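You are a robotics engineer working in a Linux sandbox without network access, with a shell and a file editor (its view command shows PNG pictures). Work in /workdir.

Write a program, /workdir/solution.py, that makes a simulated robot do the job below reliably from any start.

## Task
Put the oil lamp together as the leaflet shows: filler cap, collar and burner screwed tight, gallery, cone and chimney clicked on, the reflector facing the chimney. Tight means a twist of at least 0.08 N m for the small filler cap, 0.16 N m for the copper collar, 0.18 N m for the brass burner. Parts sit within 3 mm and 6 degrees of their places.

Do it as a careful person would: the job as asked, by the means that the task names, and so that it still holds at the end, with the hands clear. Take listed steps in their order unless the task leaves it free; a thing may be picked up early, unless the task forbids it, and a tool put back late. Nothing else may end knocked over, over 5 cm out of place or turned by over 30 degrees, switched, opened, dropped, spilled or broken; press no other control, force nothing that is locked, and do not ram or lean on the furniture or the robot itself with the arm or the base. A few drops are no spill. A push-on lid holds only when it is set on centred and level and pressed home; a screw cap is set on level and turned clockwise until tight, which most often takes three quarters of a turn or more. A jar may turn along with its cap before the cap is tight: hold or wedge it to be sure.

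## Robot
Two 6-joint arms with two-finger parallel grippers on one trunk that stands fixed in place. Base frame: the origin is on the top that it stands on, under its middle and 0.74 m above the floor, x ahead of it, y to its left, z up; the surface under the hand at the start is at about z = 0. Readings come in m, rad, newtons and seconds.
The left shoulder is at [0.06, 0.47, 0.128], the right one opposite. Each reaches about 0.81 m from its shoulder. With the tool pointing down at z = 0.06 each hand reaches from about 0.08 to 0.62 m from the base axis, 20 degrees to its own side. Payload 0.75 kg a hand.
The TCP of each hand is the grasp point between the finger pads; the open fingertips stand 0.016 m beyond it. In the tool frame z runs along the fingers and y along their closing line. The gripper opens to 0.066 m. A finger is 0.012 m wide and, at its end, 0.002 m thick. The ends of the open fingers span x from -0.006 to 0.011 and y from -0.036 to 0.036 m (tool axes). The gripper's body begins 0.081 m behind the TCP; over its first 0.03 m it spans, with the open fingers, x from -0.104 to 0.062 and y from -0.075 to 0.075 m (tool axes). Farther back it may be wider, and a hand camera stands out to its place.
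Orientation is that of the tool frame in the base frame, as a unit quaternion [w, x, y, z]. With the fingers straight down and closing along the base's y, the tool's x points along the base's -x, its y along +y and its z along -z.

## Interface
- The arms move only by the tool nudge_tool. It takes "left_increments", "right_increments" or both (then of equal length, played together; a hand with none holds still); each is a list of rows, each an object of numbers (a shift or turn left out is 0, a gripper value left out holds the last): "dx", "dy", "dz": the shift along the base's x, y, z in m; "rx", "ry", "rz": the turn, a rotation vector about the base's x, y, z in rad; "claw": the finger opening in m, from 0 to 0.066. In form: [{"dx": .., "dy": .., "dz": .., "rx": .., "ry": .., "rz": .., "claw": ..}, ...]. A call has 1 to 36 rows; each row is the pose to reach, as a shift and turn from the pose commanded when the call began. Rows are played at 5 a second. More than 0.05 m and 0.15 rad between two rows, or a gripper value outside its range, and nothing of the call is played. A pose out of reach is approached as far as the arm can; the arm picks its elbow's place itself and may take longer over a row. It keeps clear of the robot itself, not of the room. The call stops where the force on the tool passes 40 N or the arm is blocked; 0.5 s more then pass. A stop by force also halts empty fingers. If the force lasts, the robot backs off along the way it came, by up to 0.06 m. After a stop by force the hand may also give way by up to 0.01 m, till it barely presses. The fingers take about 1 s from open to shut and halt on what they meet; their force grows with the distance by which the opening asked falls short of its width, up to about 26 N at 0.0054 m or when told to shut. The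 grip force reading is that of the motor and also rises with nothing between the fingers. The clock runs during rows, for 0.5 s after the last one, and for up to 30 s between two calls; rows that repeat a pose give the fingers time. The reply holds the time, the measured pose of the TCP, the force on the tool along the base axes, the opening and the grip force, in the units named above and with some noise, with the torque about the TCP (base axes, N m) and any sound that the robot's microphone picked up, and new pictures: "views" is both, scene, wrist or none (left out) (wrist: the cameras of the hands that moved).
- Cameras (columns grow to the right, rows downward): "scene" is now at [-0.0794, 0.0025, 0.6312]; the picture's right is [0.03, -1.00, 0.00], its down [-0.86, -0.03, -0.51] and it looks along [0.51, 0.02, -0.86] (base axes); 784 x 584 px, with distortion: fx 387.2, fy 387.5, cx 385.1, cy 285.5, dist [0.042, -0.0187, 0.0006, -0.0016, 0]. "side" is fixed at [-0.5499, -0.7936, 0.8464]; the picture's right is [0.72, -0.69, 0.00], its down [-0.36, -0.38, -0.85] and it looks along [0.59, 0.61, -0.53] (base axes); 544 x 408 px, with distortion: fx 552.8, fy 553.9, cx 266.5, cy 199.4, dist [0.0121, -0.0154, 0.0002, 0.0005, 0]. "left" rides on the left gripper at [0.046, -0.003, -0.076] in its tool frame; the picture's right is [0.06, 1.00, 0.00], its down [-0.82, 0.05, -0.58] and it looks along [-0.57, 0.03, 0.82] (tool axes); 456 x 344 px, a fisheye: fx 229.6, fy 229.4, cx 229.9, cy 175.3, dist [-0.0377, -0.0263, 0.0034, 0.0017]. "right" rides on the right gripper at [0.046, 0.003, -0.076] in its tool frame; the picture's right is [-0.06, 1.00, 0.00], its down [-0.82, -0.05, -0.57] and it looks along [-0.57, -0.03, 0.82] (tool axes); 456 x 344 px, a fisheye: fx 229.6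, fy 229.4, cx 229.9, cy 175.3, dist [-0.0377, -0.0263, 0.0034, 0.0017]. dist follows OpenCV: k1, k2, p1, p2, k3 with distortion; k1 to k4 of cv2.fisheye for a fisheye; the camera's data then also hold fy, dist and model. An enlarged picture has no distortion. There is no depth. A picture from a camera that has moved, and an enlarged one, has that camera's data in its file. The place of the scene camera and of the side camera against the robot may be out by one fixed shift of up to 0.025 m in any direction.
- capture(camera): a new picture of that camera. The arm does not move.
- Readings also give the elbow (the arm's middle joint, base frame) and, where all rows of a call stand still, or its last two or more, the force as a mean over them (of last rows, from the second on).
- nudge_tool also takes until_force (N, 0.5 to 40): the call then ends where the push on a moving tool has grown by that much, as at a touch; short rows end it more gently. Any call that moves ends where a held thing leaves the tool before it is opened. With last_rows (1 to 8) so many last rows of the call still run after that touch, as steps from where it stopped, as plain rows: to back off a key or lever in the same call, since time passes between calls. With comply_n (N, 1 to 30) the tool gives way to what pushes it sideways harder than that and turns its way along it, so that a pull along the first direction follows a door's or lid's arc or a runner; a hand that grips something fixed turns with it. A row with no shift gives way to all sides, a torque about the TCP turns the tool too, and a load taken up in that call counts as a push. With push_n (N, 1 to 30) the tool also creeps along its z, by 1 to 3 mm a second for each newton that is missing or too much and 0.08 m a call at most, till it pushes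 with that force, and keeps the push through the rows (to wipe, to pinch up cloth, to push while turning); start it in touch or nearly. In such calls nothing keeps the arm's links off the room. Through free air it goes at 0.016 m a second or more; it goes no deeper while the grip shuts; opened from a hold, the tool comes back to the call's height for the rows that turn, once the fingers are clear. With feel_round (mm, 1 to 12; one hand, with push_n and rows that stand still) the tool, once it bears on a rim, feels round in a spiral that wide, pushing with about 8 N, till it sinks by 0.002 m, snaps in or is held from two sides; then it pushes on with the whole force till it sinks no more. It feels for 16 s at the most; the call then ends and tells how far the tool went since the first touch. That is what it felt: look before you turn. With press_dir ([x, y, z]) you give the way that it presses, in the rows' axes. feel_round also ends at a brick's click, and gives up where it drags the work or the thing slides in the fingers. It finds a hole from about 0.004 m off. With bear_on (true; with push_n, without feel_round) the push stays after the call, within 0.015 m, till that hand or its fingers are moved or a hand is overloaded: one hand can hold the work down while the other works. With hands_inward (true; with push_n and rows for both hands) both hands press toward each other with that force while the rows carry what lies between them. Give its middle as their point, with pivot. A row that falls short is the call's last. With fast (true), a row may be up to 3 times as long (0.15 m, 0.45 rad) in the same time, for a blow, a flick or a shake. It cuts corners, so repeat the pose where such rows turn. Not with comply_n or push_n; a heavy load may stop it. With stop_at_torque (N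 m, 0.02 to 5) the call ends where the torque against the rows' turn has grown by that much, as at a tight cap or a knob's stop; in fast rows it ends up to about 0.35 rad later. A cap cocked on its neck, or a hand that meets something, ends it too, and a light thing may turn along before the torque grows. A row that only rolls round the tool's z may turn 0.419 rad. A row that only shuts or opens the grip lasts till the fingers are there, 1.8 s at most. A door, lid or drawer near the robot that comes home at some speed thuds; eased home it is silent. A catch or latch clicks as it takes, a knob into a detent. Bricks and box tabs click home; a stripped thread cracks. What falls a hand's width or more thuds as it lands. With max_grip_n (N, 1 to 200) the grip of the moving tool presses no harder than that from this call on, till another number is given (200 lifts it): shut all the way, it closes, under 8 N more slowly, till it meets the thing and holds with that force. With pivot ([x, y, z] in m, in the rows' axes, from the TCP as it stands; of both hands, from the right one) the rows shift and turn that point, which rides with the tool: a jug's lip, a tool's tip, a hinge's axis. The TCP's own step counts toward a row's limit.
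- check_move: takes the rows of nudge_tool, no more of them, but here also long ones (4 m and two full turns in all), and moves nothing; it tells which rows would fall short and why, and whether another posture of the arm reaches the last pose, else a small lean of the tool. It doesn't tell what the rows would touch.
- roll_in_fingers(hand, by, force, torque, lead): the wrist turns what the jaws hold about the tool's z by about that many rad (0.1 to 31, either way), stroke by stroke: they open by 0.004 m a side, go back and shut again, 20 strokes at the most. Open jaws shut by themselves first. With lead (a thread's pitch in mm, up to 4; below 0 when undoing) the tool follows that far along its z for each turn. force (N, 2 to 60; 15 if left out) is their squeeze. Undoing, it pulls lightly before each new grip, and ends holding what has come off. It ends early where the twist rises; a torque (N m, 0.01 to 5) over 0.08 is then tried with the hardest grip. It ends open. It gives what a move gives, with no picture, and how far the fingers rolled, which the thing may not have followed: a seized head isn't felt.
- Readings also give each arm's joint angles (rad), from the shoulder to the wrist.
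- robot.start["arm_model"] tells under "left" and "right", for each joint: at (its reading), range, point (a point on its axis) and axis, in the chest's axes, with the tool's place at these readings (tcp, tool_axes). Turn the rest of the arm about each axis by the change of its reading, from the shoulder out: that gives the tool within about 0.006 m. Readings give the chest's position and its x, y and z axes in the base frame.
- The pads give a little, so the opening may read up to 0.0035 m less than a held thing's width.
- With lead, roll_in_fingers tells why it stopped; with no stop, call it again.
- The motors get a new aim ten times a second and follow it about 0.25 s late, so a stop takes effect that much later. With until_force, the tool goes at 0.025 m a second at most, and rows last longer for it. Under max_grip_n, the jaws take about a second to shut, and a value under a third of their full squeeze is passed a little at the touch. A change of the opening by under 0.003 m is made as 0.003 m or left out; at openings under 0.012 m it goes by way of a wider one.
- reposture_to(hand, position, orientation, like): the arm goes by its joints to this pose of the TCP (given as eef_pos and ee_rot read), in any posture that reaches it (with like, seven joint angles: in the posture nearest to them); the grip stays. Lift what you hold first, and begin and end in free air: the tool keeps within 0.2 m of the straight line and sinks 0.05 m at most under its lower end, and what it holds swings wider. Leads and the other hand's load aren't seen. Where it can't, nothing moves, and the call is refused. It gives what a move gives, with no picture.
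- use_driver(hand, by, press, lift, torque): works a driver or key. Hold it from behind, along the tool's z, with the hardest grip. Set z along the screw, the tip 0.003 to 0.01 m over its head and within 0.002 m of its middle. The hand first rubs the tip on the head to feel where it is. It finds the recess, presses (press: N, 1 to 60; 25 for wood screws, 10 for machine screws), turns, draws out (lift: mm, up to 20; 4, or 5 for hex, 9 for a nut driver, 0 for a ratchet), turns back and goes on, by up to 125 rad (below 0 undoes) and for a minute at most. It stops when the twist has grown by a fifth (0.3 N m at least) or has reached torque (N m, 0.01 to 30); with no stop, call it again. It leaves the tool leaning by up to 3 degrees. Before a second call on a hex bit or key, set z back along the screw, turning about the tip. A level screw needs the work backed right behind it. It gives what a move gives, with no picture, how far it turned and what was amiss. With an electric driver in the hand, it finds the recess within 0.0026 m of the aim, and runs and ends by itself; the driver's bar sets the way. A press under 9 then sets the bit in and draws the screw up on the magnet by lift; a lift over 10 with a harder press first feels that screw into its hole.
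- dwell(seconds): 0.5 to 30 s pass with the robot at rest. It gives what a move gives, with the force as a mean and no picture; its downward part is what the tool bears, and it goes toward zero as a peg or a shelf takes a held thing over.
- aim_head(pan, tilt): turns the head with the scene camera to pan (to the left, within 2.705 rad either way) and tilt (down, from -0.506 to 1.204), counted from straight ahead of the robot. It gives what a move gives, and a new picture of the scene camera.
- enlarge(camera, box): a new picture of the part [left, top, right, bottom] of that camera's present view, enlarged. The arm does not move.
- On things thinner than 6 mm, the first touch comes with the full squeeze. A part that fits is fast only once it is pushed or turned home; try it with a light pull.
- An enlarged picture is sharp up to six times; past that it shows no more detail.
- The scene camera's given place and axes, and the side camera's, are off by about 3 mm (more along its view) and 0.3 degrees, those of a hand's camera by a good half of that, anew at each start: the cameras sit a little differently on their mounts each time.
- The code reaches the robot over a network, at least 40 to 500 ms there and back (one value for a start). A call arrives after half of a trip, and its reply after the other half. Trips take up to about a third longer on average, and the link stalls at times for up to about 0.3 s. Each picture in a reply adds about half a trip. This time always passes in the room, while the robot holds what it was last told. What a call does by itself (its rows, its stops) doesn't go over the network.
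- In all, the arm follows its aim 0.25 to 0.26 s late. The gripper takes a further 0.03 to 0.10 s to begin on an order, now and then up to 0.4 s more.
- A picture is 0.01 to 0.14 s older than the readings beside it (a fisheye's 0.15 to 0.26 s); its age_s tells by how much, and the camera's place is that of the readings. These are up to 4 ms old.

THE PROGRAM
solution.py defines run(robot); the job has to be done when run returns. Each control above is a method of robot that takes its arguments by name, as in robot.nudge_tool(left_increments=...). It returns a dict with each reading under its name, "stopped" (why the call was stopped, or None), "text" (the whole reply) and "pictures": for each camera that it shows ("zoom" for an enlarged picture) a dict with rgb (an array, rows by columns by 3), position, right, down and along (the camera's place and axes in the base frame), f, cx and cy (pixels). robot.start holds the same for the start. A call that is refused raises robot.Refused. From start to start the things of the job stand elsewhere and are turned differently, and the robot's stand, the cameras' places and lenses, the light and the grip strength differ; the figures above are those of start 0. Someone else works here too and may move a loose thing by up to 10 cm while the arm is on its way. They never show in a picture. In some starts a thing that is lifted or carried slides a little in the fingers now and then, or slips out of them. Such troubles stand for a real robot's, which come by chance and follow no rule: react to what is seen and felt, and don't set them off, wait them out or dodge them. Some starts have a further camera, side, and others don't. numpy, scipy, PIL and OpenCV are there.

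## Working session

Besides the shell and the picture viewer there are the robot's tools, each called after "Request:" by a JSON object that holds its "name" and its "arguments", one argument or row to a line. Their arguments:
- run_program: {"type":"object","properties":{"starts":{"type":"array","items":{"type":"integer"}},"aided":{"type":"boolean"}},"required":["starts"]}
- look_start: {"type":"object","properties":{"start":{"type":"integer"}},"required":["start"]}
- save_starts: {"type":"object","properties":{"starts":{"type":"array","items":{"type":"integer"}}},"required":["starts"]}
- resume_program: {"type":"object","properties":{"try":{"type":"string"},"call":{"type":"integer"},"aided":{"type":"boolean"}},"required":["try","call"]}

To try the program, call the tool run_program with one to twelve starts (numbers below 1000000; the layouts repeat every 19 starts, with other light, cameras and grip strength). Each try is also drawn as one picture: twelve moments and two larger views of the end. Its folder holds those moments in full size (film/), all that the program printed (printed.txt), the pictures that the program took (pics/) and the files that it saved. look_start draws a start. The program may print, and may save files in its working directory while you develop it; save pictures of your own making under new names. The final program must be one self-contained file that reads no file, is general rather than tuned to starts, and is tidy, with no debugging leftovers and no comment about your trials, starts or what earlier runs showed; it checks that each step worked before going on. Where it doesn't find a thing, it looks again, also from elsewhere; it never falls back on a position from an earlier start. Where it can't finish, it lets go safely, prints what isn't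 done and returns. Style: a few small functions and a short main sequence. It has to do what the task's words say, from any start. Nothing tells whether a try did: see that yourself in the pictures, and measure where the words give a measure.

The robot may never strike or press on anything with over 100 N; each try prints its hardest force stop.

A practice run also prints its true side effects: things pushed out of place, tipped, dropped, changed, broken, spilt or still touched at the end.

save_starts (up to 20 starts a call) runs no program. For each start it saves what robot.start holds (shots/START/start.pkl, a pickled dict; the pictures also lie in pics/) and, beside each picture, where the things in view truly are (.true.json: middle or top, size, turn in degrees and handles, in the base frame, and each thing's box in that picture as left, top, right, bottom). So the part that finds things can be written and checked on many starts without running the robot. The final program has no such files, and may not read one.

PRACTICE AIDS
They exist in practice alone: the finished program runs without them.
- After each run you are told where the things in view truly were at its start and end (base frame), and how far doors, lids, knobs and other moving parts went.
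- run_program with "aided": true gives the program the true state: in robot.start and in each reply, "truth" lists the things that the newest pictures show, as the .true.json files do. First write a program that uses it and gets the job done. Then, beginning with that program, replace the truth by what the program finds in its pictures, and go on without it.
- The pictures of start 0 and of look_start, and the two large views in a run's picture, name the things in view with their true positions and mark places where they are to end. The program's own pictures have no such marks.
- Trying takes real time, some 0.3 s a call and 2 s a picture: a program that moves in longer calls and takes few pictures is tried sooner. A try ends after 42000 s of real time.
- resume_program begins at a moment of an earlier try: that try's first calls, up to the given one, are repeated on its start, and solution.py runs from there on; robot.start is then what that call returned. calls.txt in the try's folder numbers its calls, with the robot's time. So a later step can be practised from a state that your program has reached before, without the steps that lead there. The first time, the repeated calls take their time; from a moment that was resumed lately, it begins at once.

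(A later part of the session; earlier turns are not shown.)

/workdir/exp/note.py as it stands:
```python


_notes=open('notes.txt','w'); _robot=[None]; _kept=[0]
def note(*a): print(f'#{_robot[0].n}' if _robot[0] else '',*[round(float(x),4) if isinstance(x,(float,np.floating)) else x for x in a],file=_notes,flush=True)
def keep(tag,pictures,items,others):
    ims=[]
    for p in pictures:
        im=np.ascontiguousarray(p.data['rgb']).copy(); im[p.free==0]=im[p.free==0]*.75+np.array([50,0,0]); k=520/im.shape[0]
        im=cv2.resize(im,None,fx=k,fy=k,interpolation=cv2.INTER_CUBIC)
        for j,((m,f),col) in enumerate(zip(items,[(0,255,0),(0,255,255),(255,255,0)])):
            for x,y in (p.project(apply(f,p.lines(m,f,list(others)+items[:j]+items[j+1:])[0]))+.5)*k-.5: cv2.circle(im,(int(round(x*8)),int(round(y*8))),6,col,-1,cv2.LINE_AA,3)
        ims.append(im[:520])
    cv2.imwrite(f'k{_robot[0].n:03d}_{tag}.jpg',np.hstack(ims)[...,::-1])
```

```bash
cd /workdir && wc -l src/*.py exp/*.py | tail -50 && cat mk.sh && cat src/90_main.py
```

```text
   135 src/10_geom.py
   164 src/20_arm.py
   142 src/30_shapes.py
    71 src/35_models.py
   161 src/40_vision.py
   137 src/50_room.py
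   194 src/60_survey.py
   105 src/65_calib.py
   243 src/70_plan.py
   287 src/80_work.py
   187 src/90_main.py
    71 exp/base.py
    19 exp/e1.py
    12 exp/e10.py
     6 exp/e11.py
    17 exp/e12.py
    19 exp/e13.py
    12 exp/e14.py
    21 exp/e15.py
     9 exp/e16.py
    17 exp/e17.py
     9 exp/e18.py
    13 exp/e19.py
    26 exp/e2.py
    16 exp/e20.py
    34 exp/e21.py
    19 exp/e22.py
    30 exp/e23.py
    10 exp/e3.py
    18 exp/e4.py
    30 exp/e5.py
    22 exp/e6.py
    17 exp/e7.py
    12 exp/e8.py
    18 exp/e9.py
    33 exp/kin.py
    46 exp/log.py
    13 exp/note.py
  2395 total
# usage: mk.sh eN [checkpoint file]
cat src/*.py exp/note.py exp/log.py exp/$1.py > solution.py
if [ -n "$2" ]; then python -c "
import base64,pickle,sys
b=open('$2','rb').read(); print('resume at call',pickle.loads(b)['n'],file=sys.stderr); print('CKPT=',base64.b64encode(b))" >> solution.py; fi
python -m py_compile solution.py


# ---------------------------------------------------------------- the steps

def look_around(room, eyes, name):
    """Search for a thing with the hands' cameras. Returns whether it was found."""
    for (x, y), arm in product(((0.36, 0.1), (0.1, 0.16), (0.34, 0.42)), room.arms):
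        with suppress(Trouble):
            for q in varied_views(room, arm, np.array([x, y * arm.side, 0]), 2):
                arm.travel(room.route(arm, q))
                if not eyes.search([name], arm):
                    room.park()
                    return True
        room.park()
    return False


def look_closer(room, eyes, name):
    """Make sure, from several sides, which way round a small part has fallen."""
    middle = apply(room.places[name], MODELS[name].ball[0])
    arm, sightings = room.nearer(middle), []
    for q in varied_views(room, arm, middle, 3):
        arm.travel(room.route(arm, q))
        sightings.append(eyes.examine(arm, name, standing(*middle[:2])))
    room.park(arm)
    if any(sightings):
        room.places[name] = max((seen[0] for seen in sightings if seen), key=lambda fit: fit.support).frame


def find_on_lamp(room, eyes, name):
    frame = eyes.confirm(None, name, room.places["fount"] @ PARTS[name].at(PARTS[name].seat))
    if frame is not None:
        room.places[name], room.set_on = frame, name
    return frame is not None


def survey(room, eyes, part):
    """With the hands out of the way, find everything that is neither held nor fast. The fount and this part have to show."""
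    room.park()
    room.places.pop(room.set_on, None)
    missing = eyes.search([name for name in LOOKS if name not in (room.set_on, *room.mounted) and not room.holder_of(name)])
    note("missing", missing)
    if "fount" in missing and not look_around(room, eyes, "fount"):
        raise Trouble("the fount is not to be seen")
    if room.set_on == part and not find_on_lamp(room, eyes, part):
        room.set_on = None
        missing.append(part)
    if part in missing and part != "fount":
        room.upset.add(part)
        if eyes.search([part]) and not find_on_lamp(room, eyes, part) and not look_around(room, eyes, part):
            raise Trouble(f"the {part} is not to be seen")


def lift_out(room, eyes, arm, name, grasp):
    room.came_from = room.places[name]
    take(room, eyes, arm, name, grasp)
    height = lift_for(room, name)
    room.in_holder.discard(name)
    arm.lift(height)


def pick_up(room, eyes, name):
    """Lift the part, if need be after laying it elsewhere. Returns the arm that holds it."""
    for _ in range(2):
        if name not in room.places:
            survey(room, eyes, name)
        if name not in SLANTED and lean(room.places[name]) > 0.6:
            with suppress(Trouble):
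                look_closer(room, eyes, name)
        if planned := plan(room, name):
            arm, grasp = planned
            note("PICK", name, arm.name, slant_of(grasp) / DEG)
            lift_out(room, eyes, arm, name, grasp)
            return arm
        arm, grasp, frame = way_to_move(room, name)
        note("MOVE", name, frame[:3, 3])
        lift_out(room, eyes, arm, name, grasp)
        put_down(room, arm, frame)
        survey(room, eyes, name)
    raise Trouble(f"no hand can take the {name}")


def put_on(room, eyes, arm):
    """Set the held part on the lamp, with the other hand watching."""
    if not way_to_put(room, arm, arm.load[0], inv(arm.load[1])):
        arm = hand_over(room, eyes, arm)
    (name, held), watcher = arm.load, room.other(arm)
    part, lamp = PARTS[name], room.places["fount"]
    way = way_to_put(room, arm, name, inv(held))
    if not way:
        raise Trouble(f"the {arm.name} hand cannot bring the {name} to the lamp")
    room.move(arm, lamp @ part.at(part.top + HOVER / MM) @ turn(z=way[1]) @ inv(held))
    watcher.travel(lookout(room, watcher, apply(lamp, part.at(part.gate)[:3, 3])), claw=OPEN)
    arm.clicked = watcher.clicked = False
    watch(room, eyes, arm)
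    insert(room, eyes, arm)
    room.set_on = name
    let_go(room, arm)


def fasten(room, eyes, name):
    part = PARTS[name]
    arm = room.nearer(room.places[name][:3, 3])
    room.park(room.other(arm))
    if part.twist:
        screw_tight(room, eyes, arm, name)
    elif part.push and not room.clicked:
        push_home(room, eyes, arm, name)


def fit_part(room, eyes, name):
    """One try at a step of the leaflet, from wherever the last try left off."""
    if room.set_on != name:
        put_on(room, eyes, room.holder_of(name) or pick_up(room, eyes, name))
        tr(room.robot, name, "fount")
    fasten(room, eyes, name)
    survey(room, eyes, name)
    if room.set_on != name:
        raise Trouble(f"the {name} is not on the lamp")
    frame = inv(room.places["fount"]) @ room.places[name]
    room.mounted[name] = PARTS[name].at(PARTS[name].seat) @ turn(z=heading(frame))
    room.lamp, room.set_on = room.lamp.joined(MODELS[name], room.mounted[name]), None
    del room.places[name]


def withdraw(room, arm):
    """After trouble, get the hand clear of what it was working at."""
    arm.restate()
    if arm.load and arm.load[0] in (room.set_on, "fount"):
        let_go(room, arm)
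    elif arm.load:
        name = arm.load[0]
        frame = on_lamp(room, arm)
        if size(frame[:2, 3]) < 0.03:
            arm.lift(max(PARTS[name].top * MM + HOVER - frame[2, 3], 0.01))
    elif (back := inverse(arm.side, arm.tool @ BACK_OFF, 0.02)) is not None:
        here, there = room.clearance(arm, [arm.q, back])
        if here < 0.03 and there >= min(here, 0.01):
            arm.grip(max(arm.opening + 0.016, 0.03))
            arm.back_off()


def keep_trying(room, eyes, step, name, tries=6):
    for attempt in range(tries):
        try:
            if attempt:
                room.upset.add(name)
                for arm in room.arms:
                    withdraw(room, arm)
                survey(room, eyes, name)
            return step(room, eyes, name)
        except (Trouble, room.robot.Refused) as trouble:
            print(f"{name}: {trouble}")
            note("TROUBLE", name, trouble)
    raise Trouble(f"the step with the {name} failed {tries} times")


def set_out(room, eyes, name):
    place_fount(room, eyes)
    survey(room, eyes, name)


def give_up(room):
    """Set down what a hand still holds, and take the hands away."""
    for arm in sorted(room.arms, key=lambda arm: arm.load is not None):
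        with suppress(Trouble, room.robot.Refused):
            withdraw(room, arm)
            if arm.load:
                name, grasp, frame = arm.load[0], inv(arm.load[1]), room.came_from
                if rate(room, arm, [frame @ grasp], name, ()) is None:
                    frame = next(spots_for(room, arm, name, grasp, [np.eye(4)]), frame)
                put_down(room, arm, frame)
            room.park(arm)


def run(robot):
    room = Room(robot)
    eyes = Eyes(room)
    try:
        keep_trying(room, eyes, calibrate, "fount")
        keep_trying(room, eyes, set_out, "fount")
        for name in ORDER:
            keep_trying(room, eyes, fit_part, name)
        print("The lamp is put together.")
    except Trouble as trouble:
        give_up(room)
        print(f"Stopped: {trouble}. Not done: {', '.join(name for name in ORDER if name not in room.mounted)}.")
```

```bash
cd /workdir && cat src/70_plan.py
```

```text
# ---------------------------------------------------------------- planning grasps

@dataclass
class Part:
    """How a part is held and put on. Heights (mm) are those of its bottom on the lamp."""
    top: float                   # where it is just clear of the lamp
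    gate: float                  # where it enters its narrow place
    rest: float                  # where it comes to rest before it is screwed or clicked on
    seat: float                  # where it ends
    width: float                 # of the place where it is held
    grasp: float                 # the TCP's height over its bottom
    waist: float                 # the height at which it is taken where it has fallen over
    over: np.ndarray = field(default_factory=lambda: np.eye(4))
    slants: tuple = (0, -12, 12, -24, 24)    # degrees between the fingers and its axis that are worth trying
    twist: float = 0.0           # N m that make it tight
    push: tuple = ()             # the opening and the fingertips' height for pressing it till it clicks

    def at(self, height):
        return self.over @ shift(z=height * MM)


PARTS = {
    "fount": Part(0, 0, 0, 0, 30, 72.5, 60),
    "cap": Part(64, 64, 57, 52, 25, 22, 11, FILLER, twist=0.08),
    "collar": Part(66, 66, 60, 55, 40, 19, 7, twist=0.16),
    "wick": Part(81, 29, 14, 14, 13, 91.5, 86, slants=(-35, -25, 0, 25, 35)),
    "burner": Part(115, 99, 73, 68.4, 43.8, 23, 15, twist=0.18),
    "gallery": Part(115, 102.5, 94, 92.5, 59.2, 18, 5, push=(30, 2.5)),
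    "cone": Part(115, 102.5, 96.5, 95, 32, 22, 11, push=(16, 30.4)),
    "chimney": Part(126, 105.5, 96.5, 95, 40, 134, 134, slants=(-65, -50, -30, 0, 30, 50, 65), push=(50, 103)),
    "reflector": Part(45.7, 45.7, 14.5, 14.5, 15.8, 72, 30, shift(y=0.0725), slants=(42, 55, 70)),
}
ORDER = list(PARTS)[1:]
SLANTED = ("wick", "chimney", "reflector")
HOVER = 0.025


def spare_opening(name):
    return min(PARTS[name].width * MM + 0.022, OPEN)


def grasp_at(height, spin, slant, back=0.0):
    """A tool frame that aims at the part's axis at this height (mm), slant degrees from its top."""
    return shift(z=height * MM) @ turn(z=spin) @ turn(y=np.pi + slant * DEG) @ shift(z=-back)


def reflector_grasps(fallen):
    """By the edges of its stem, or by the rim of its dish, along the slope there."""
    part = PARTS["reflector"]
    heights, slants = ((part.grasp, part.waist), (55, 70, 90, 110)) if fallen else ((part.grasp,), part.slants)
    stem = [grasp_at(height, spin * np.pi / 2, way * slant, 0.005)
            for height, spin, way, slant in product(heights, (1, -1), (1, -1), slants)]
    rim = [shift(y=-0.009) @ grasp_at(134.5, spin, slant, 0.047) @ turn(x=-0.256 * np.cos(spin))
           for spin in (0, np.pi) for slant in (-75, -60, -45, -30, 30, 45, 60, 75)]
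    return [tool for tool in stem if meets_only_waist("reflector", tool)] + ([] if fallen else rim)


def meets_only_waist(name, grasp):
    """Whether the hand keeps off the rest of the part, as off the burner's knob."""
    return hand((PARTS[name].width + 10) * MM, OPEN).distance(apply(inv(grasp), MODELS[name].skin)).min() > 0.003


def grasps(name, frame=np.eye(4)):
    """Tool frames, in the part's own, that hold it as it stands or lies."""
    part, tilt, spins = PARTS[name], lean(frame), np.arange(0, 360, 15) * DEG
    if name == "reflector":
        return reflector_grasps(tilt > 0.6)
    if tilt < 0.6:
        found = [grasp_at(part.grasp, spin, slant) for spin in spins for slant in part.slants]
    elif tilt > 2.7:
        found = [grasp_at(part.waist, spin, slant, 0.005) for spin in spins for slant in (160, 180, 200)]
    else:
        spins = np.arctan2(frame[2, 1], frame[2, 0]) + np.array([0, 15, -15, 180, 195, 165]) * DEG
        found = [grasp_at(part.waist, spin, way * slant, 0.003 * (name != "chimney"))
                 for spin in spins for way in (1, -1) for slant in (52, 65, 80, 95, 110, 125, 140, 155)]
    return [grasp for grasp in found if name != "burner" or meets_only_waist(name, grasp)]


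def off_the_table(name, frame, grasp):
    """The grasp, drawn back till the open fingers keep off the table, or None where they would lose their hold."""
    tool = frame @ grasp
    lowest = apply(tool, hand(spare_opening(name)).skin)[:, 2].min()
    back = max((0.0005 if name == "reflector" else 0.002) - lowest, 0) / max(-tool[2, 2], 0.1)
    return grasp @ shift(z=-back) if back < (0.005 if lean(frame) < 0.6 or name == "chimney" else 0.01) else None


def comfort(arm, tools):
    """The postures of these tool poses and how far they keep from awkward ones, or None if one is out of reach."""
    postures = [inverse(arm.side, tool) for tool in tools]
    if any(q is None for q in postures) or np.abs(np.diff(postures, axis=0)).max(initial=0) > 1:
        return None
    q = np.array(postures)
    return q, -(np.maximum(0.7 - q[:, 2], 0) + np.maximum(q[:, 2] - 2.3, 0) + np.maximum(0.8 - q[:, 4], 0)
                + 0.15 * q[:, 3] ** 2 + 0.02 * q[:, 5] ** 2).max()


def rate(room, arm, tools, name, without):
    """How well the open hand can take these poses: the more the better, and None for not at all."""
    rated = comfort(arm, tools)
    if rated is None:
        return None
    gap = room.clearance(arm, rated[0], (name, *without), spare_opening(name), table=False).min()
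    return rated[1] + 60 * min(gap, 0.025) if gap > 0.005 else None


def lift_for(room, name):
    return 0.06 if name in room.in_holder else 0.05


def slant_of(grasp):
    return np.pi - lean(grasp)


def ways_to_pick(room, name):
    """(rating, arm, grasp) for each way in which the part can be taken, the best first."""
    frame, ways = room.places[name], []
    possible = [off_the_table(name, frame, grasp) for grasp in grasps(name, frame)]
    for arm, grasp in product(room.arms, [grasp for grasp in possible if grasp is not None]):
        tool = frame @ grasp
        rating = rate(room, arm, [tool @ BACK_OFF, tool, shift(z=lift_for(room, name)) @ tool], name, ())
        if rating is not None:
            ways.append((rating - (name not in SLANTED) * 2 * slant_of(tool) - 2 * abs(tool[2, 1]), arm, grasp))
    return sorted(ways, key=lambda way: -way[0])


def way_to_put(room, arm, name, grasp):
    """The best turn of the part about its axis for putting it on the lamp with this grasp, and its rating."""
    part, lamp, ways = PARTS[name], room.places["fount"], []
    from_above = name not in SLANTED and slant_of(grasp) < 0.6
    for spin in (0,) if name == "reflector" else np.arange(0, 360, 20) * DEG:
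        tools = [lamp @ part.at(height) @ turn(z=spin) @ grasp for height in (part.top + HOVER / MM, part.rest - 1.5)]
        rating = rate(room, arm, tools + [tools[1] @ BACK_OFF], name, ("fount",) if from_above else ())
        if rating is not None:
            ways.append((rating, spin))
    return max(ways, default=None)


def gap_between_hands(name, first, second):
    swept = hand(PARTS[name].width * MM - 0.003, spare_opening(name))
    return min(swept.distance(apply(inv(one) @ other, swept.skin)).min() for one, other in ((first, second), (second, first)))


def way_to_hand_over(room, giver, name, grasp):
    """A frame for the part in the air, and a grasp by which the other hand can take it there and put it on, or None."""
    taker, ways = room.other(giver), []
    gaps = [(gap_between_hands(name, grasp, each), each) for each in grasps(name)]
    apart = sorted((pair for pair in gaps if pair[0] > 0.002), key=lambda pair: slant_of(pair[1]) - 200 * min(pair[0], 0.008))
    takes = list(islice((each for _, each in apart[:40] if way_to_put(room, taker, name, each)), 6))
    places = room.random.uniform([0.15, -0.12, 0.12], [0.45, 0.12, 0.36], (2500 * bool(takes), 3))
    for frame in (pose(place, Rotation.random(random_state=room.random).as_matrix()) for place in places):
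        giving = comfort(giver, [frame @ grasp, frame @ grasp @ BACK_OFF])
        for rank, each in enumerate(takes if giving else ()):
            if taking := comfort(taker, [frame @ each, frame @ each @ BACK_OFF]):
                ways.append((giving[1] + taking[1] - 0.05 * rank, frame, each, giving[0], taking[0]))
    for _, frame, each, giving, taking in sorted(ways, key=lambda way: -way[0])[:80]:
        if min(room.clearance(arm, q, (name,), OPEN).min() for arm, q in ((giver, giving), (taker, taking))) > 0.03:
            if min(model.distance(apply(inv(place) @ frame, MODELS[name].skin)).min() for model, place in room.things(name)) > 0.025:
                return frame, each
    return None


def plan(room, name):
    """The arm and grasp that suit the part best, where it is and on the lamp; else one from which to hand it over."""
    best, puts, ways = (-np.inf, None), {}, ways_to_pick(room, name)
    for rating, arm, grasp in ways:
        kind = (arm, *grasp[2].round(2))
        if rating > best[0] and kind not in puts:
            puts[kind] = put = way_to_put(room, arm, name, grasp)
            if put and min(rating, put[0]) > best[0]:
                best = min(rating, put[0]), (arm, grasp)
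    return best[1] or next(((arm, grasp) for _, arm, grasp in ways[:24] if way_to_hand_over(room, arm, name, grasp)), None)


def spots_for(room, arm, name, grasp, rests):
    """Frames in free places of the table at which this grasp can set the part down, lying like one of the rests."""
    things = room.things(name) + room.robot_parts([])
    for (x, y, yaw), rest in product(room.random.uniform([0.1, -0.38, -np.pi], [0.42, 0.38, np.pi], (300, 3)), rests):
        frame = standing(x, y, yaw) @ shift(*-rest[:2, 3]) @ rest
        tool, skin = frame @ grasp, apply(frame, MODELS[name].skin)
        if (min(model.distance(apply(inv(place), skin)).min() for model, place in things) > 0.035
                and rate(room, arm, [tool @ BACK_OFF, tool, shift(z=0.05) @ tool], name, ()) is not None):
            yield frame


def way_to_move(room, name):
    """An arm, a grasp and a new frame for a part that cannot be put on from where it lies."""
    here = room.places[name]
    for _, arm, grasp in ways_to_pick(room, name)[:3]:
        for frame in islice(spots_for(room, arm, name, grasp, [here]), 8):
            room.places[name] = frame
            helps = plan(room, name)
            room.places[name] = here
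            if helps:
                return arm, grasp, frame
    raise Trouble(f"no hand can take the {name}")


def lookout(room, arm, target):
    """The way to a posture from which this hand's camera sees, from the side, what the other hand does at the target."""
    worker, found = room.other(arm), []
    outward = np.arctan2(*(target - shoulder(arm.side))[1::-1])
    for azimuth, tilt, roll, distance, aside in room.random.uniform([-1.5, 0.3, -3, 0.27, 0.2], [1.5, 1.5, 3, 0.42, 0.8], (900, 5)):
        tool = viewpoint(arm, target, outward + azimuth, tilt, roll, distance, aside)
        sight = (apply(tool, arm.mount[:3, 3]) - target) / distance
        rated = 0.2 < sight[2] < 0.6 and comfort(arm, [tool])
        if rated:
            found.append((rated[1] + min(abs(sight @ worker.tool[:3, 1]), 0.6) - sight[2] - 2 * distance, rated[0][0], sight * distance))
    screens = room.things("fount") + room.robot_parts([]) + [(PALM, worker.tool)]
    for _, q, sight in sorted(found, key=lambda each: -each[0])[:60]:
        ray = target + np.linspace(0, 0.85, 30)[:, None] * sight
        if room.clearance(arm, [q])[0] > 0.035 and all(model.distance(apply(inv(frame), ray)).min() > 0.025 for model, frame in screens):
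            with suppress(Trouble):
                return room.route(arm, q)
    raise Trouble(f"the {arm.name} hand has no place to watch from")


def work_place(room):
    """A place for the fount that both hands reach, with room round it and its bracket to the front left.

    Returns it with the height at which the fount gets there.
    """
    here, places = room.places["fount"], []
    swing = wrap(heading(here) + 35 * DEG)
    swing *= abs(swing) > 15 * DEG
    rim = np.array([(x * MM, y * MM, z) for x, y in disc(70) + [(-13, 79), (13, 79)] for z in (0.005, 0.03)])
    things = room.things("fount") + room.robot_parts([])
    tall = [(room.model(name), room.places[name]) for name in ("leaflet", "reflector") if name in room.places]
    for x, y in [here[:2, 3], *product(np.arange(0.15, 0.37, 0.01), np.arange(-0.1, 0.1, 0.01))]:
        reach = np.hypot(x - 0.06, abs(y) + 0.47)
        if reach < 0.57:
            way = [standing(*(here[:2, 3] + k * ([x, y] - here[:2, 3])), heading(here) - k * swing) for k in np.linspace(0.1, 1, 10)]
            points = np.array([apply(frame, rim) for frame in way])
            low, high = (np.min([model.distance(apply(inv(frame), points + rise * UP)).min(1) for model, frame in things], 0)
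                         for rise in (0, 0.042))
            mast = [[x, y, z] for z in (0.1, 0.16, 0.22)]
            air = min([model.distance(apply(inv(frame), mast), 0.2).min() for model, frame in tall], default=1)
            cost = (size([x, y] - here[:2, 3]) + 10 * max(reach - 0.52, 0) + 8 * max(0.035 - low[-1], 0) + 6 * max(0.15 - air, 0)
                    + 0.12 * (low.min() < 0.008) + 10 * (min(high.min(), low[-1]) < 0.008))
            places.append((cost, way[-1], 0.006 if low.min() >= 0.008 else 0.05))
    note("work place", min(places, key=lambda place: place[0])[0])
    return min(places, key=lambda place: place[0])[1:]
```

```bash
cd /workdir && cat src/80_work.py
```

```text
# ---------------------------------------------------------------- handling

SEEN_FROM_HAND = np.array([0.01, 0.01, 0.003, 0.012, 0.012, 0.08])
LAMP_FROM_HAND = np.array([0.005, 0.005, 0.004, 0.012, 0.012, 0.05])
WEIGHT_DROOP = 0.009
ALONG_PADS = np.array([1, 0, 1, 0, 1, 0])
IN_OTHER_HAND = np.array([0.006, 0.006, 0.006, 0.04, 0.04, 0.04])
IN_SOCKET = np.array([0.001, 0.001, 0.001, 0.03, 0.03, 0.02])
IN_FINGERS = np.array([0.003, 0.003, 0.003, 0.08, 0.08, 0.08])


def locate(room, eyes, arm, name, guess, reach, turns=(0,)):
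    """Where a thing is, as this hand's camera sees it. turns are degrees about its own axis that are worth trying."""
    model, others, in_air = room.model(name), room.screens(name), room.holder_of(name) is not None
    doubt = IN_OTHER_HAND if in_air else SEEN_FROM_HAND * (3 if name in SLANTED else 1)
    picture = eyes.close_up(arm, apply(guess, [0, 0, model.ball[0][2]]), model.ball[1] + size(model.ball[0][:2]) + reach)
    if name in room.in_holder:
        both = model.joined(MODELS["holder"], inv(IN_HOLDER[name]))
        guess = best_fit(both, picture, [guess], reach, SEEN_FROM_HAND, room.things(name, "holder", "leaflet")).frame
        doubt, reach = IN_SOCKET, 0.001
    fit = best_fit(model, picture, [guess @ turn(z=degrees * DEG) for degrees in turns], reach, doubt, others, level=not in_air)
    note("locate", name, fit.match, change(fit.frame, guess) * [1e3, 1e3, 1e3, 57, 57, 57])
    keep("locate", [picture], [(model, fit.frame)], others)
    if fit.match < 0.45:
        raise Trouble(f"the {name} is not where it was")
    return fit.frame


def take(room, eyes, arm, name, grasp):
    """Come up to a thing, looking again on the way, and shut the fingers on it."""
    frame = room.frame_of(name)
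    room.move(arm, frame @ grasp @ BACK_OFF, claw=spare_opening(name))
    for back, reach, turns in ((0.03, 0.015, range(-60, 61, 4) if name == "burner" else [0]), (0.018, 0.006, [0])):
        frame = locate(room, eyes, arm, name, frame, reach, turns)
        tool = frame @ grasp
        arm.settle(tool @ shift(z=-back), (0, 0, Finger.TIP), tool[:3, 2], 1.2 * MM)
    arm.advance(tool, tool[:3, 2], 0.005)
    short = apply(inv(arm.tool), tool[:3, 3])[2]
    if short > 0.008:
        raise Trouble(f"the fingers do not get round the {name}")
    if short > 0.002 and -arm.force @ tool[:3, 2] < 10:
        arm.advance(tool @ shift(z=short), tool[:3, 2])
    note("at grasp", change(tool, arm.tool)[:3] * 1000, arm.force)
    arm.grip(0)
    note("grip", name, arm.opening)
    if not -6.5 < arm.opening / MM - PARTS[name].width < 2 and not (name == "reflector" and grasp[2, 3] > 0.12):
        raise Trouble(f"the fingers did not shut on the {name}")
    arm.load = name, changed(np.eye(4), change(inv(arm.tool) @ tool, np.eye(4)) * ALONG_PADS) @ inv(grasp)
    room.places.pop(name, None)


def hand_over(room, eyes, giver):
    """Pass the held part to the other hand, which is returned."""
    (name, held), taker = giver.load, room.other(giver)
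    way = way_to_hand_over(room, giver, name, inv(held))
    if not way:
        raise Trouble(f"no hand can bring the {name} to the lamp")
    room.move(giver, way[0] @ inv(held))
    middle, radius = MODELS[name].ball
    picture = eyes.close_up(giver, apply(room.frame_of(name), middle), radius + 0.015)
    fit = fit_in_fingers(giver, [picture], [])
    note("HAND OVER", fit.match); keep("over", [picture], [(MODELS[name], fit.frame)], [])
    giver.load = name, inv(giver.tool) @ fit.frame
    take(room, eyes, taker, name, way[1])
    giver.load = None
    giver.grip(giver.opening + 0.016)
    giver.back_off()
    room.park(giver)
    return taker


def let_go(room, arm):
    """Open the fingers and draw them back."""
    arm.press(3)
    name, held = arm.load
    frame = arm.tool @ held
    arm.grip(arm.opening + 0.016)
    room.places[name] = standing(*frame[:2, 3], heading(frame), frame[2, 3]) if lean(frame) < 0.3 else frame
    arm.load = None
    arm.back_off()


def put_down(room, arm, frame):
    tool = frame @ inv(arm.load[1])
    room.move(arm, shift(z=0.05) @ tool)
    arm.settle(shift(z=0.04) @ tool, within=1.5 * MM)
    arm.advance(tool)
    let_go(room, arm)


def place_fount(room, eyes):
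    """Move the fount, just clear of the table and of what lies in its way, to where both hands can work on it."""
    goal, height = work_place(room)
    here = room.places["fount"]
    note("fount to", goal[:2, 3], heading(goal) / DEG, "from", here[:2, 3], heading(here) / DEG, height)
    if size(change(goal, here)[:2]) < 0.012 and abs(change(goal, here)[5]) < 10 * DEG:
        return
    for _, arm, grasp in ways_to_pick(room, "fount"):
        way = [changed(here, change(goal, here) * k) @ grasp for k in np.linspace(0, 1, 8)]
        if rate(room, arm, way + [way[-1] @ BACK_OFF], "fount", ()) is not None:
            take(room, eyes, arm, "fount", grasp)
            arm.lift(height + WEIGHT_DROOP)
            show(arm, "lifted")
            arm.glide(shift(z=height + WEIGHT_DROOP) @ goal @ inv(arm.load[1]), 0.006)
            show(arm, "slid")
            arm.advance(shift(z=-0.002) @ goal @ inv(arm.load[1]))
            show(arm, "down")
            let_go(room, arm)
            return
    raise Trouble("no hand can move the fount")


def fit_in_fingers(arm, pictures, others):
    """Fit the held part, which may have slid or swung between the pads. The first picture is that of its own hand."""
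    name, held = arm.load
    model, guess = MODELS[name], arm.tool @ held
    fits = [Fit(model, pictures, guess, IN_FINGERS, others)]
    if fits[0].match < 0.7:
        swung = [arm.tool @ turn(y=degrees * DEG) @ held for degrees in range(-24, 25, 4)]
        fits += [Fit(model, pictures, guess, 3 * IN_FINGERS, others, start)
                 for picture in (pictures[0], pictures[-1]) for start in picture.best_turns(model, swung, 0.015, others, False)[:3]]
    return max(fits, key=lambda fit: fit.support)


def watch(room, eyes, arm):
    """Measure, with both hands' cameras, the held part against the lamp."""
    name, held = arm.load
    model, part, lamp = MODELS[name], arm.tool @ held, room.places["fount"]
    others, pictures = [(model, part)] + room.screens("fount"), []
    for viewer in (arm, room.other(arm)):
        foot = apply(lamp, [0, 0, 0.04])
        views = [eyes.close_up(viewer, (foot + part[:3, 3]) / 2, 0.075)]
        if name in SLANTED:
            views.append(eyes.close_up(viewer, apply(part, model.ball[0]), model.ball[1]))
        start = views[0].slide(room.lamp, lamp, 0.012, others, level=viewer is arm)[0]
        fit = Fit(room.lamp, views[:1], lamp, LAMP_FROM_HAND, others, start)
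        note("  lamp", viewer.name, fit.match, change(fit.frame, lamp) * [1e3, 1e3, 1e3, 57, 57, 57])
        if fit.match < 0.5:
            keep("watch", views, [(model, part), (room.lamp, fit.frame)], [])
            raise Trouble("the lamp is not where it was")
        lamp = fit.frame if viewer is arm else lamp
        pictures += [eyes.develop(viewer, view.data, lamp @ inv(fit.frame)) for view in views]
    fit = fit_in_fingers(arm, pictures, [(room.lamp, lamp), (fingers(arm.opening), arm.tool)])
    note("  part", fit.match, "moved", change(inv(arm.tool) @ fit.frame, held) * [1e3, 1e3, 1e3, 57, 57, 57], "on lamp",
         change(inv(lamp @ PARTS[name].over) @ fit.frame, np.eye(4))[:3] * 1e3, lean(inv(lamp) @ fit.frame) / DEG)
    keep("watch", pictures, [(model, fit.frame), (room.lamp, lamp)], [])
    if fit.match < 0.4:
        raise Trouble(f"the {name} is not in the fingers as it was")
    arm.load = name, inv(arm.tool) @ fit.frame
    room.places["fount"] = lamp


def on_lamp(room, arm):
    """The held part's frame, counted from the lamp's foot under its place."""
    name, held = arm.load
    return inv(room.places["fount"] @ PARTS[name].over) @ arm.tool @ held


def holding_at(room, arm, height):
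    """The tool pose that holds its load upright at this height over its place."""
    name, held = arm.load
    spin = 0 if name == "reflector" else heading(on_lamp(room, arm))
    return room.places["fount"] @ PARTS[name].at(height) @ turn(z=spin) @ inv(held)


def height_on_lamp(room, arm):
    return on_lamp(room, arm)[2, 3] / MM


def line_up(room, eyes, arm, height, within):
    """Hold the part upright over its place, and correct till the cameras show it there."""
    for _ in range(3):
        arm.settle(holding_at(room, arm, height), arm.load[1][:3, 3], within=0.7 * within)
        watch(room, eyes, arm)
        frame = on_lamp(room, arm)
        if size(frame[:2, 3]) < within and lean(frame) < 1.5 * DEG:
            return


def lower(room, arm, height):
    """Lower the part in short steps, till it is at this height or something stops it."""
    start, axes = height_on_lamp(room, arm), arm.tool[:3, :3]
    for goal in np.linspace(start, height, int((abs(start - height) - 2) / 13) + 2)[1:] if start > height + 2 else ():
        bottom = (room.places["fount"] @ PARTS[arm.load[0]].at(goal))[:3, 3]
        arm.advance(pose(bottom - axes @ arm.load[1][:3, 3], axes))
        note("   lower", goal, on_lamp(room, arm)[:3, 3] * 1000, arm.force)
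        if height_on_lamp(room, arm) > goal + 6:
            return


def insert(room, eyes, arm):
    """Line the part up over the lamp and again just over its narrow place, and lower it till it rests."""
    name = arm.load[0]
    part = PARTS[name]
    for attempt in range(6):
        if not part.gate - 3 < height_on_lamp(room, arm) < part.gate + 3:
            line_up(room, eyes, arm, part.top + 9, 1.5 * MM)
            lower(room, arm, part.gate + 9)
        if height_on_lamp(room, arm) < part.gate + 15:
            line_up(room, eyes, arm, part.gate + 4, 0.8 * MM)
            if attempt % 2 and part.push:
                arm.feel_in()
            lower(room, arm, part.rest - 3)
            watch(room, eyes, arm)
        if height_on_lamp(room, arm) < min(part.rest + 4, part.gate - 2.5):
            return
    raise Trouble(f"the {name} does not go in")


def grasp_for_stroke(room, arm, name):
    """The upright grasp that leaves the wrist the longest clockwise turn."""
    frame = room.places[name]
    upright = [(grasp, inverse(arm.side, frame @ grasp)) for grasp in grasps(name, frame) if grasp[2, 2] < -0.999]
    return max(((grasp, q) for grasp, q in upright if q is not None), key=lambda way: arm.side * way[1][5])[0]


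def sits_tight(room, eyes, arm, name):
    """Whether the part is down on its seat, and has not sprung back as the fingers left it."""
    left_at = room.places[name]
    room.places[name] = locate(room, eyes, arm, name, left_at, 0.006, range(-8, 100, 4) if name == "burner" else [0])
    lamp = locate(room, eyes, arm, "fount", room.places["fount"], 0.015, range(-30, 11, 4))
    height = (inv(lamp) @ room.places[name])[2, 3] / MM
    note("SEAT", name, height - PARTS[name].seat, wrap(heading(room.places[name]) - heading(left_at)) / DEG)
    return height < PARTS[name].seat + 3 and wrap(heading(room.places[name]) - heading(left_at)) < 8 * DEG


def screw_tight(room, eyes, arm, name):
    """Run the part down its thread, then twist it slowly, bearing on it so that the fount stays put."""
    last_turns = []
    for _ in range(12):
        take(room, eyes, arm, name, grasp_for_stroke(room, arm, name))
        if last_turns:
            arm.press(last_turns.pop(0))
            show(arm, "pressed")
            tight = not arm.twist(0.7, 0.03, stop_at_torque=1.5 * PARTS[name].twist + 0.03)
        else:
            arm.press(4)
            tight = False
            if not arm.twist(arm.wrist_room(1), 0.14, stop_at_torque=0.06):
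                last_turns = [8, 14, 20]
        show(arm, "twisted")
        let_go(room, arm)
        arm.restate()
        tr(room.robot, name, "fount")
        if tight:
            if sits_tight(room, eyes, arm, name):
                return
            last_turns = []
    raise Trouble(f"the {name} does not get tight")


def pressing_pose(room, arm, name):
    """The tool's axes for pressing on the part: upright, or leaning as little as its reach allows."""
    tips = apply(room.places[name], [0, 0, PARTS[name].push[1] * MM])
    above = 2 * MODELS[name].ball[0][2] - PARTS[name].push[1] * MM + 0.02
    ways = []
    for spin, slant in product(np.arange(0, 360, 15) * DEG, np.array([0, -10, 10, -20, 20, -30, 30]) * DEG):
        tool = pose(tips) @ turn(z=spin) @ turn(y=np.pi + slant) @ shift(z=-Finger.TIP)
        rating = rate(room, arm, [tool, shift(z=above) @ tool], name, ("fount",))
        if rating is not None:
            ways.append((rating - 0.8 * abs(slant), tool, above))
    if not ways:
        raise Trouble(f"the {arm.name} hand cannot press on the {name}")
    return max(ways, key=lambda way: way[0])[1:]


def push_home(room, eyes, arm, name):
    """Set the fingertips on the part and press harder and harder till it clicks."""
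    opening, height = PARTS[name].push
    tool, above = pressing_pose(room, arm, name)
    note("press slant", 180 - lean(tool) / DEG)
    room.move(arm, shift(z=above) @ tool, claw=opening * MM)
    for rise in (above - 0.005, 0.013):
        room.places[name] = locate(room, eyes, arm, name, room.places[name], 0.008)
        tool = pose(apply(room.places[name], [0, 0, height * MM]), tool[:3, :3]) @ shift(z=-Finger.TIP)
        arm.settle(shift(z=rise) @ tool, (0, 0, Finger.TIP))
    arm.advance(shift(z=-0.003) @ tool); show(arm, "touch")
    for newtons in (10, 15, 20, 24, 28, 31, 33, 33):
        if not room.clicked:
            arm.press(newtons); show(arm, newtons)
    arm.press(3)
    arm.grip(arm.opening + 0.008)
    arm.lift(above)
    if not room.clicked:
        raise Trouble(f"the {name} does not click")
```

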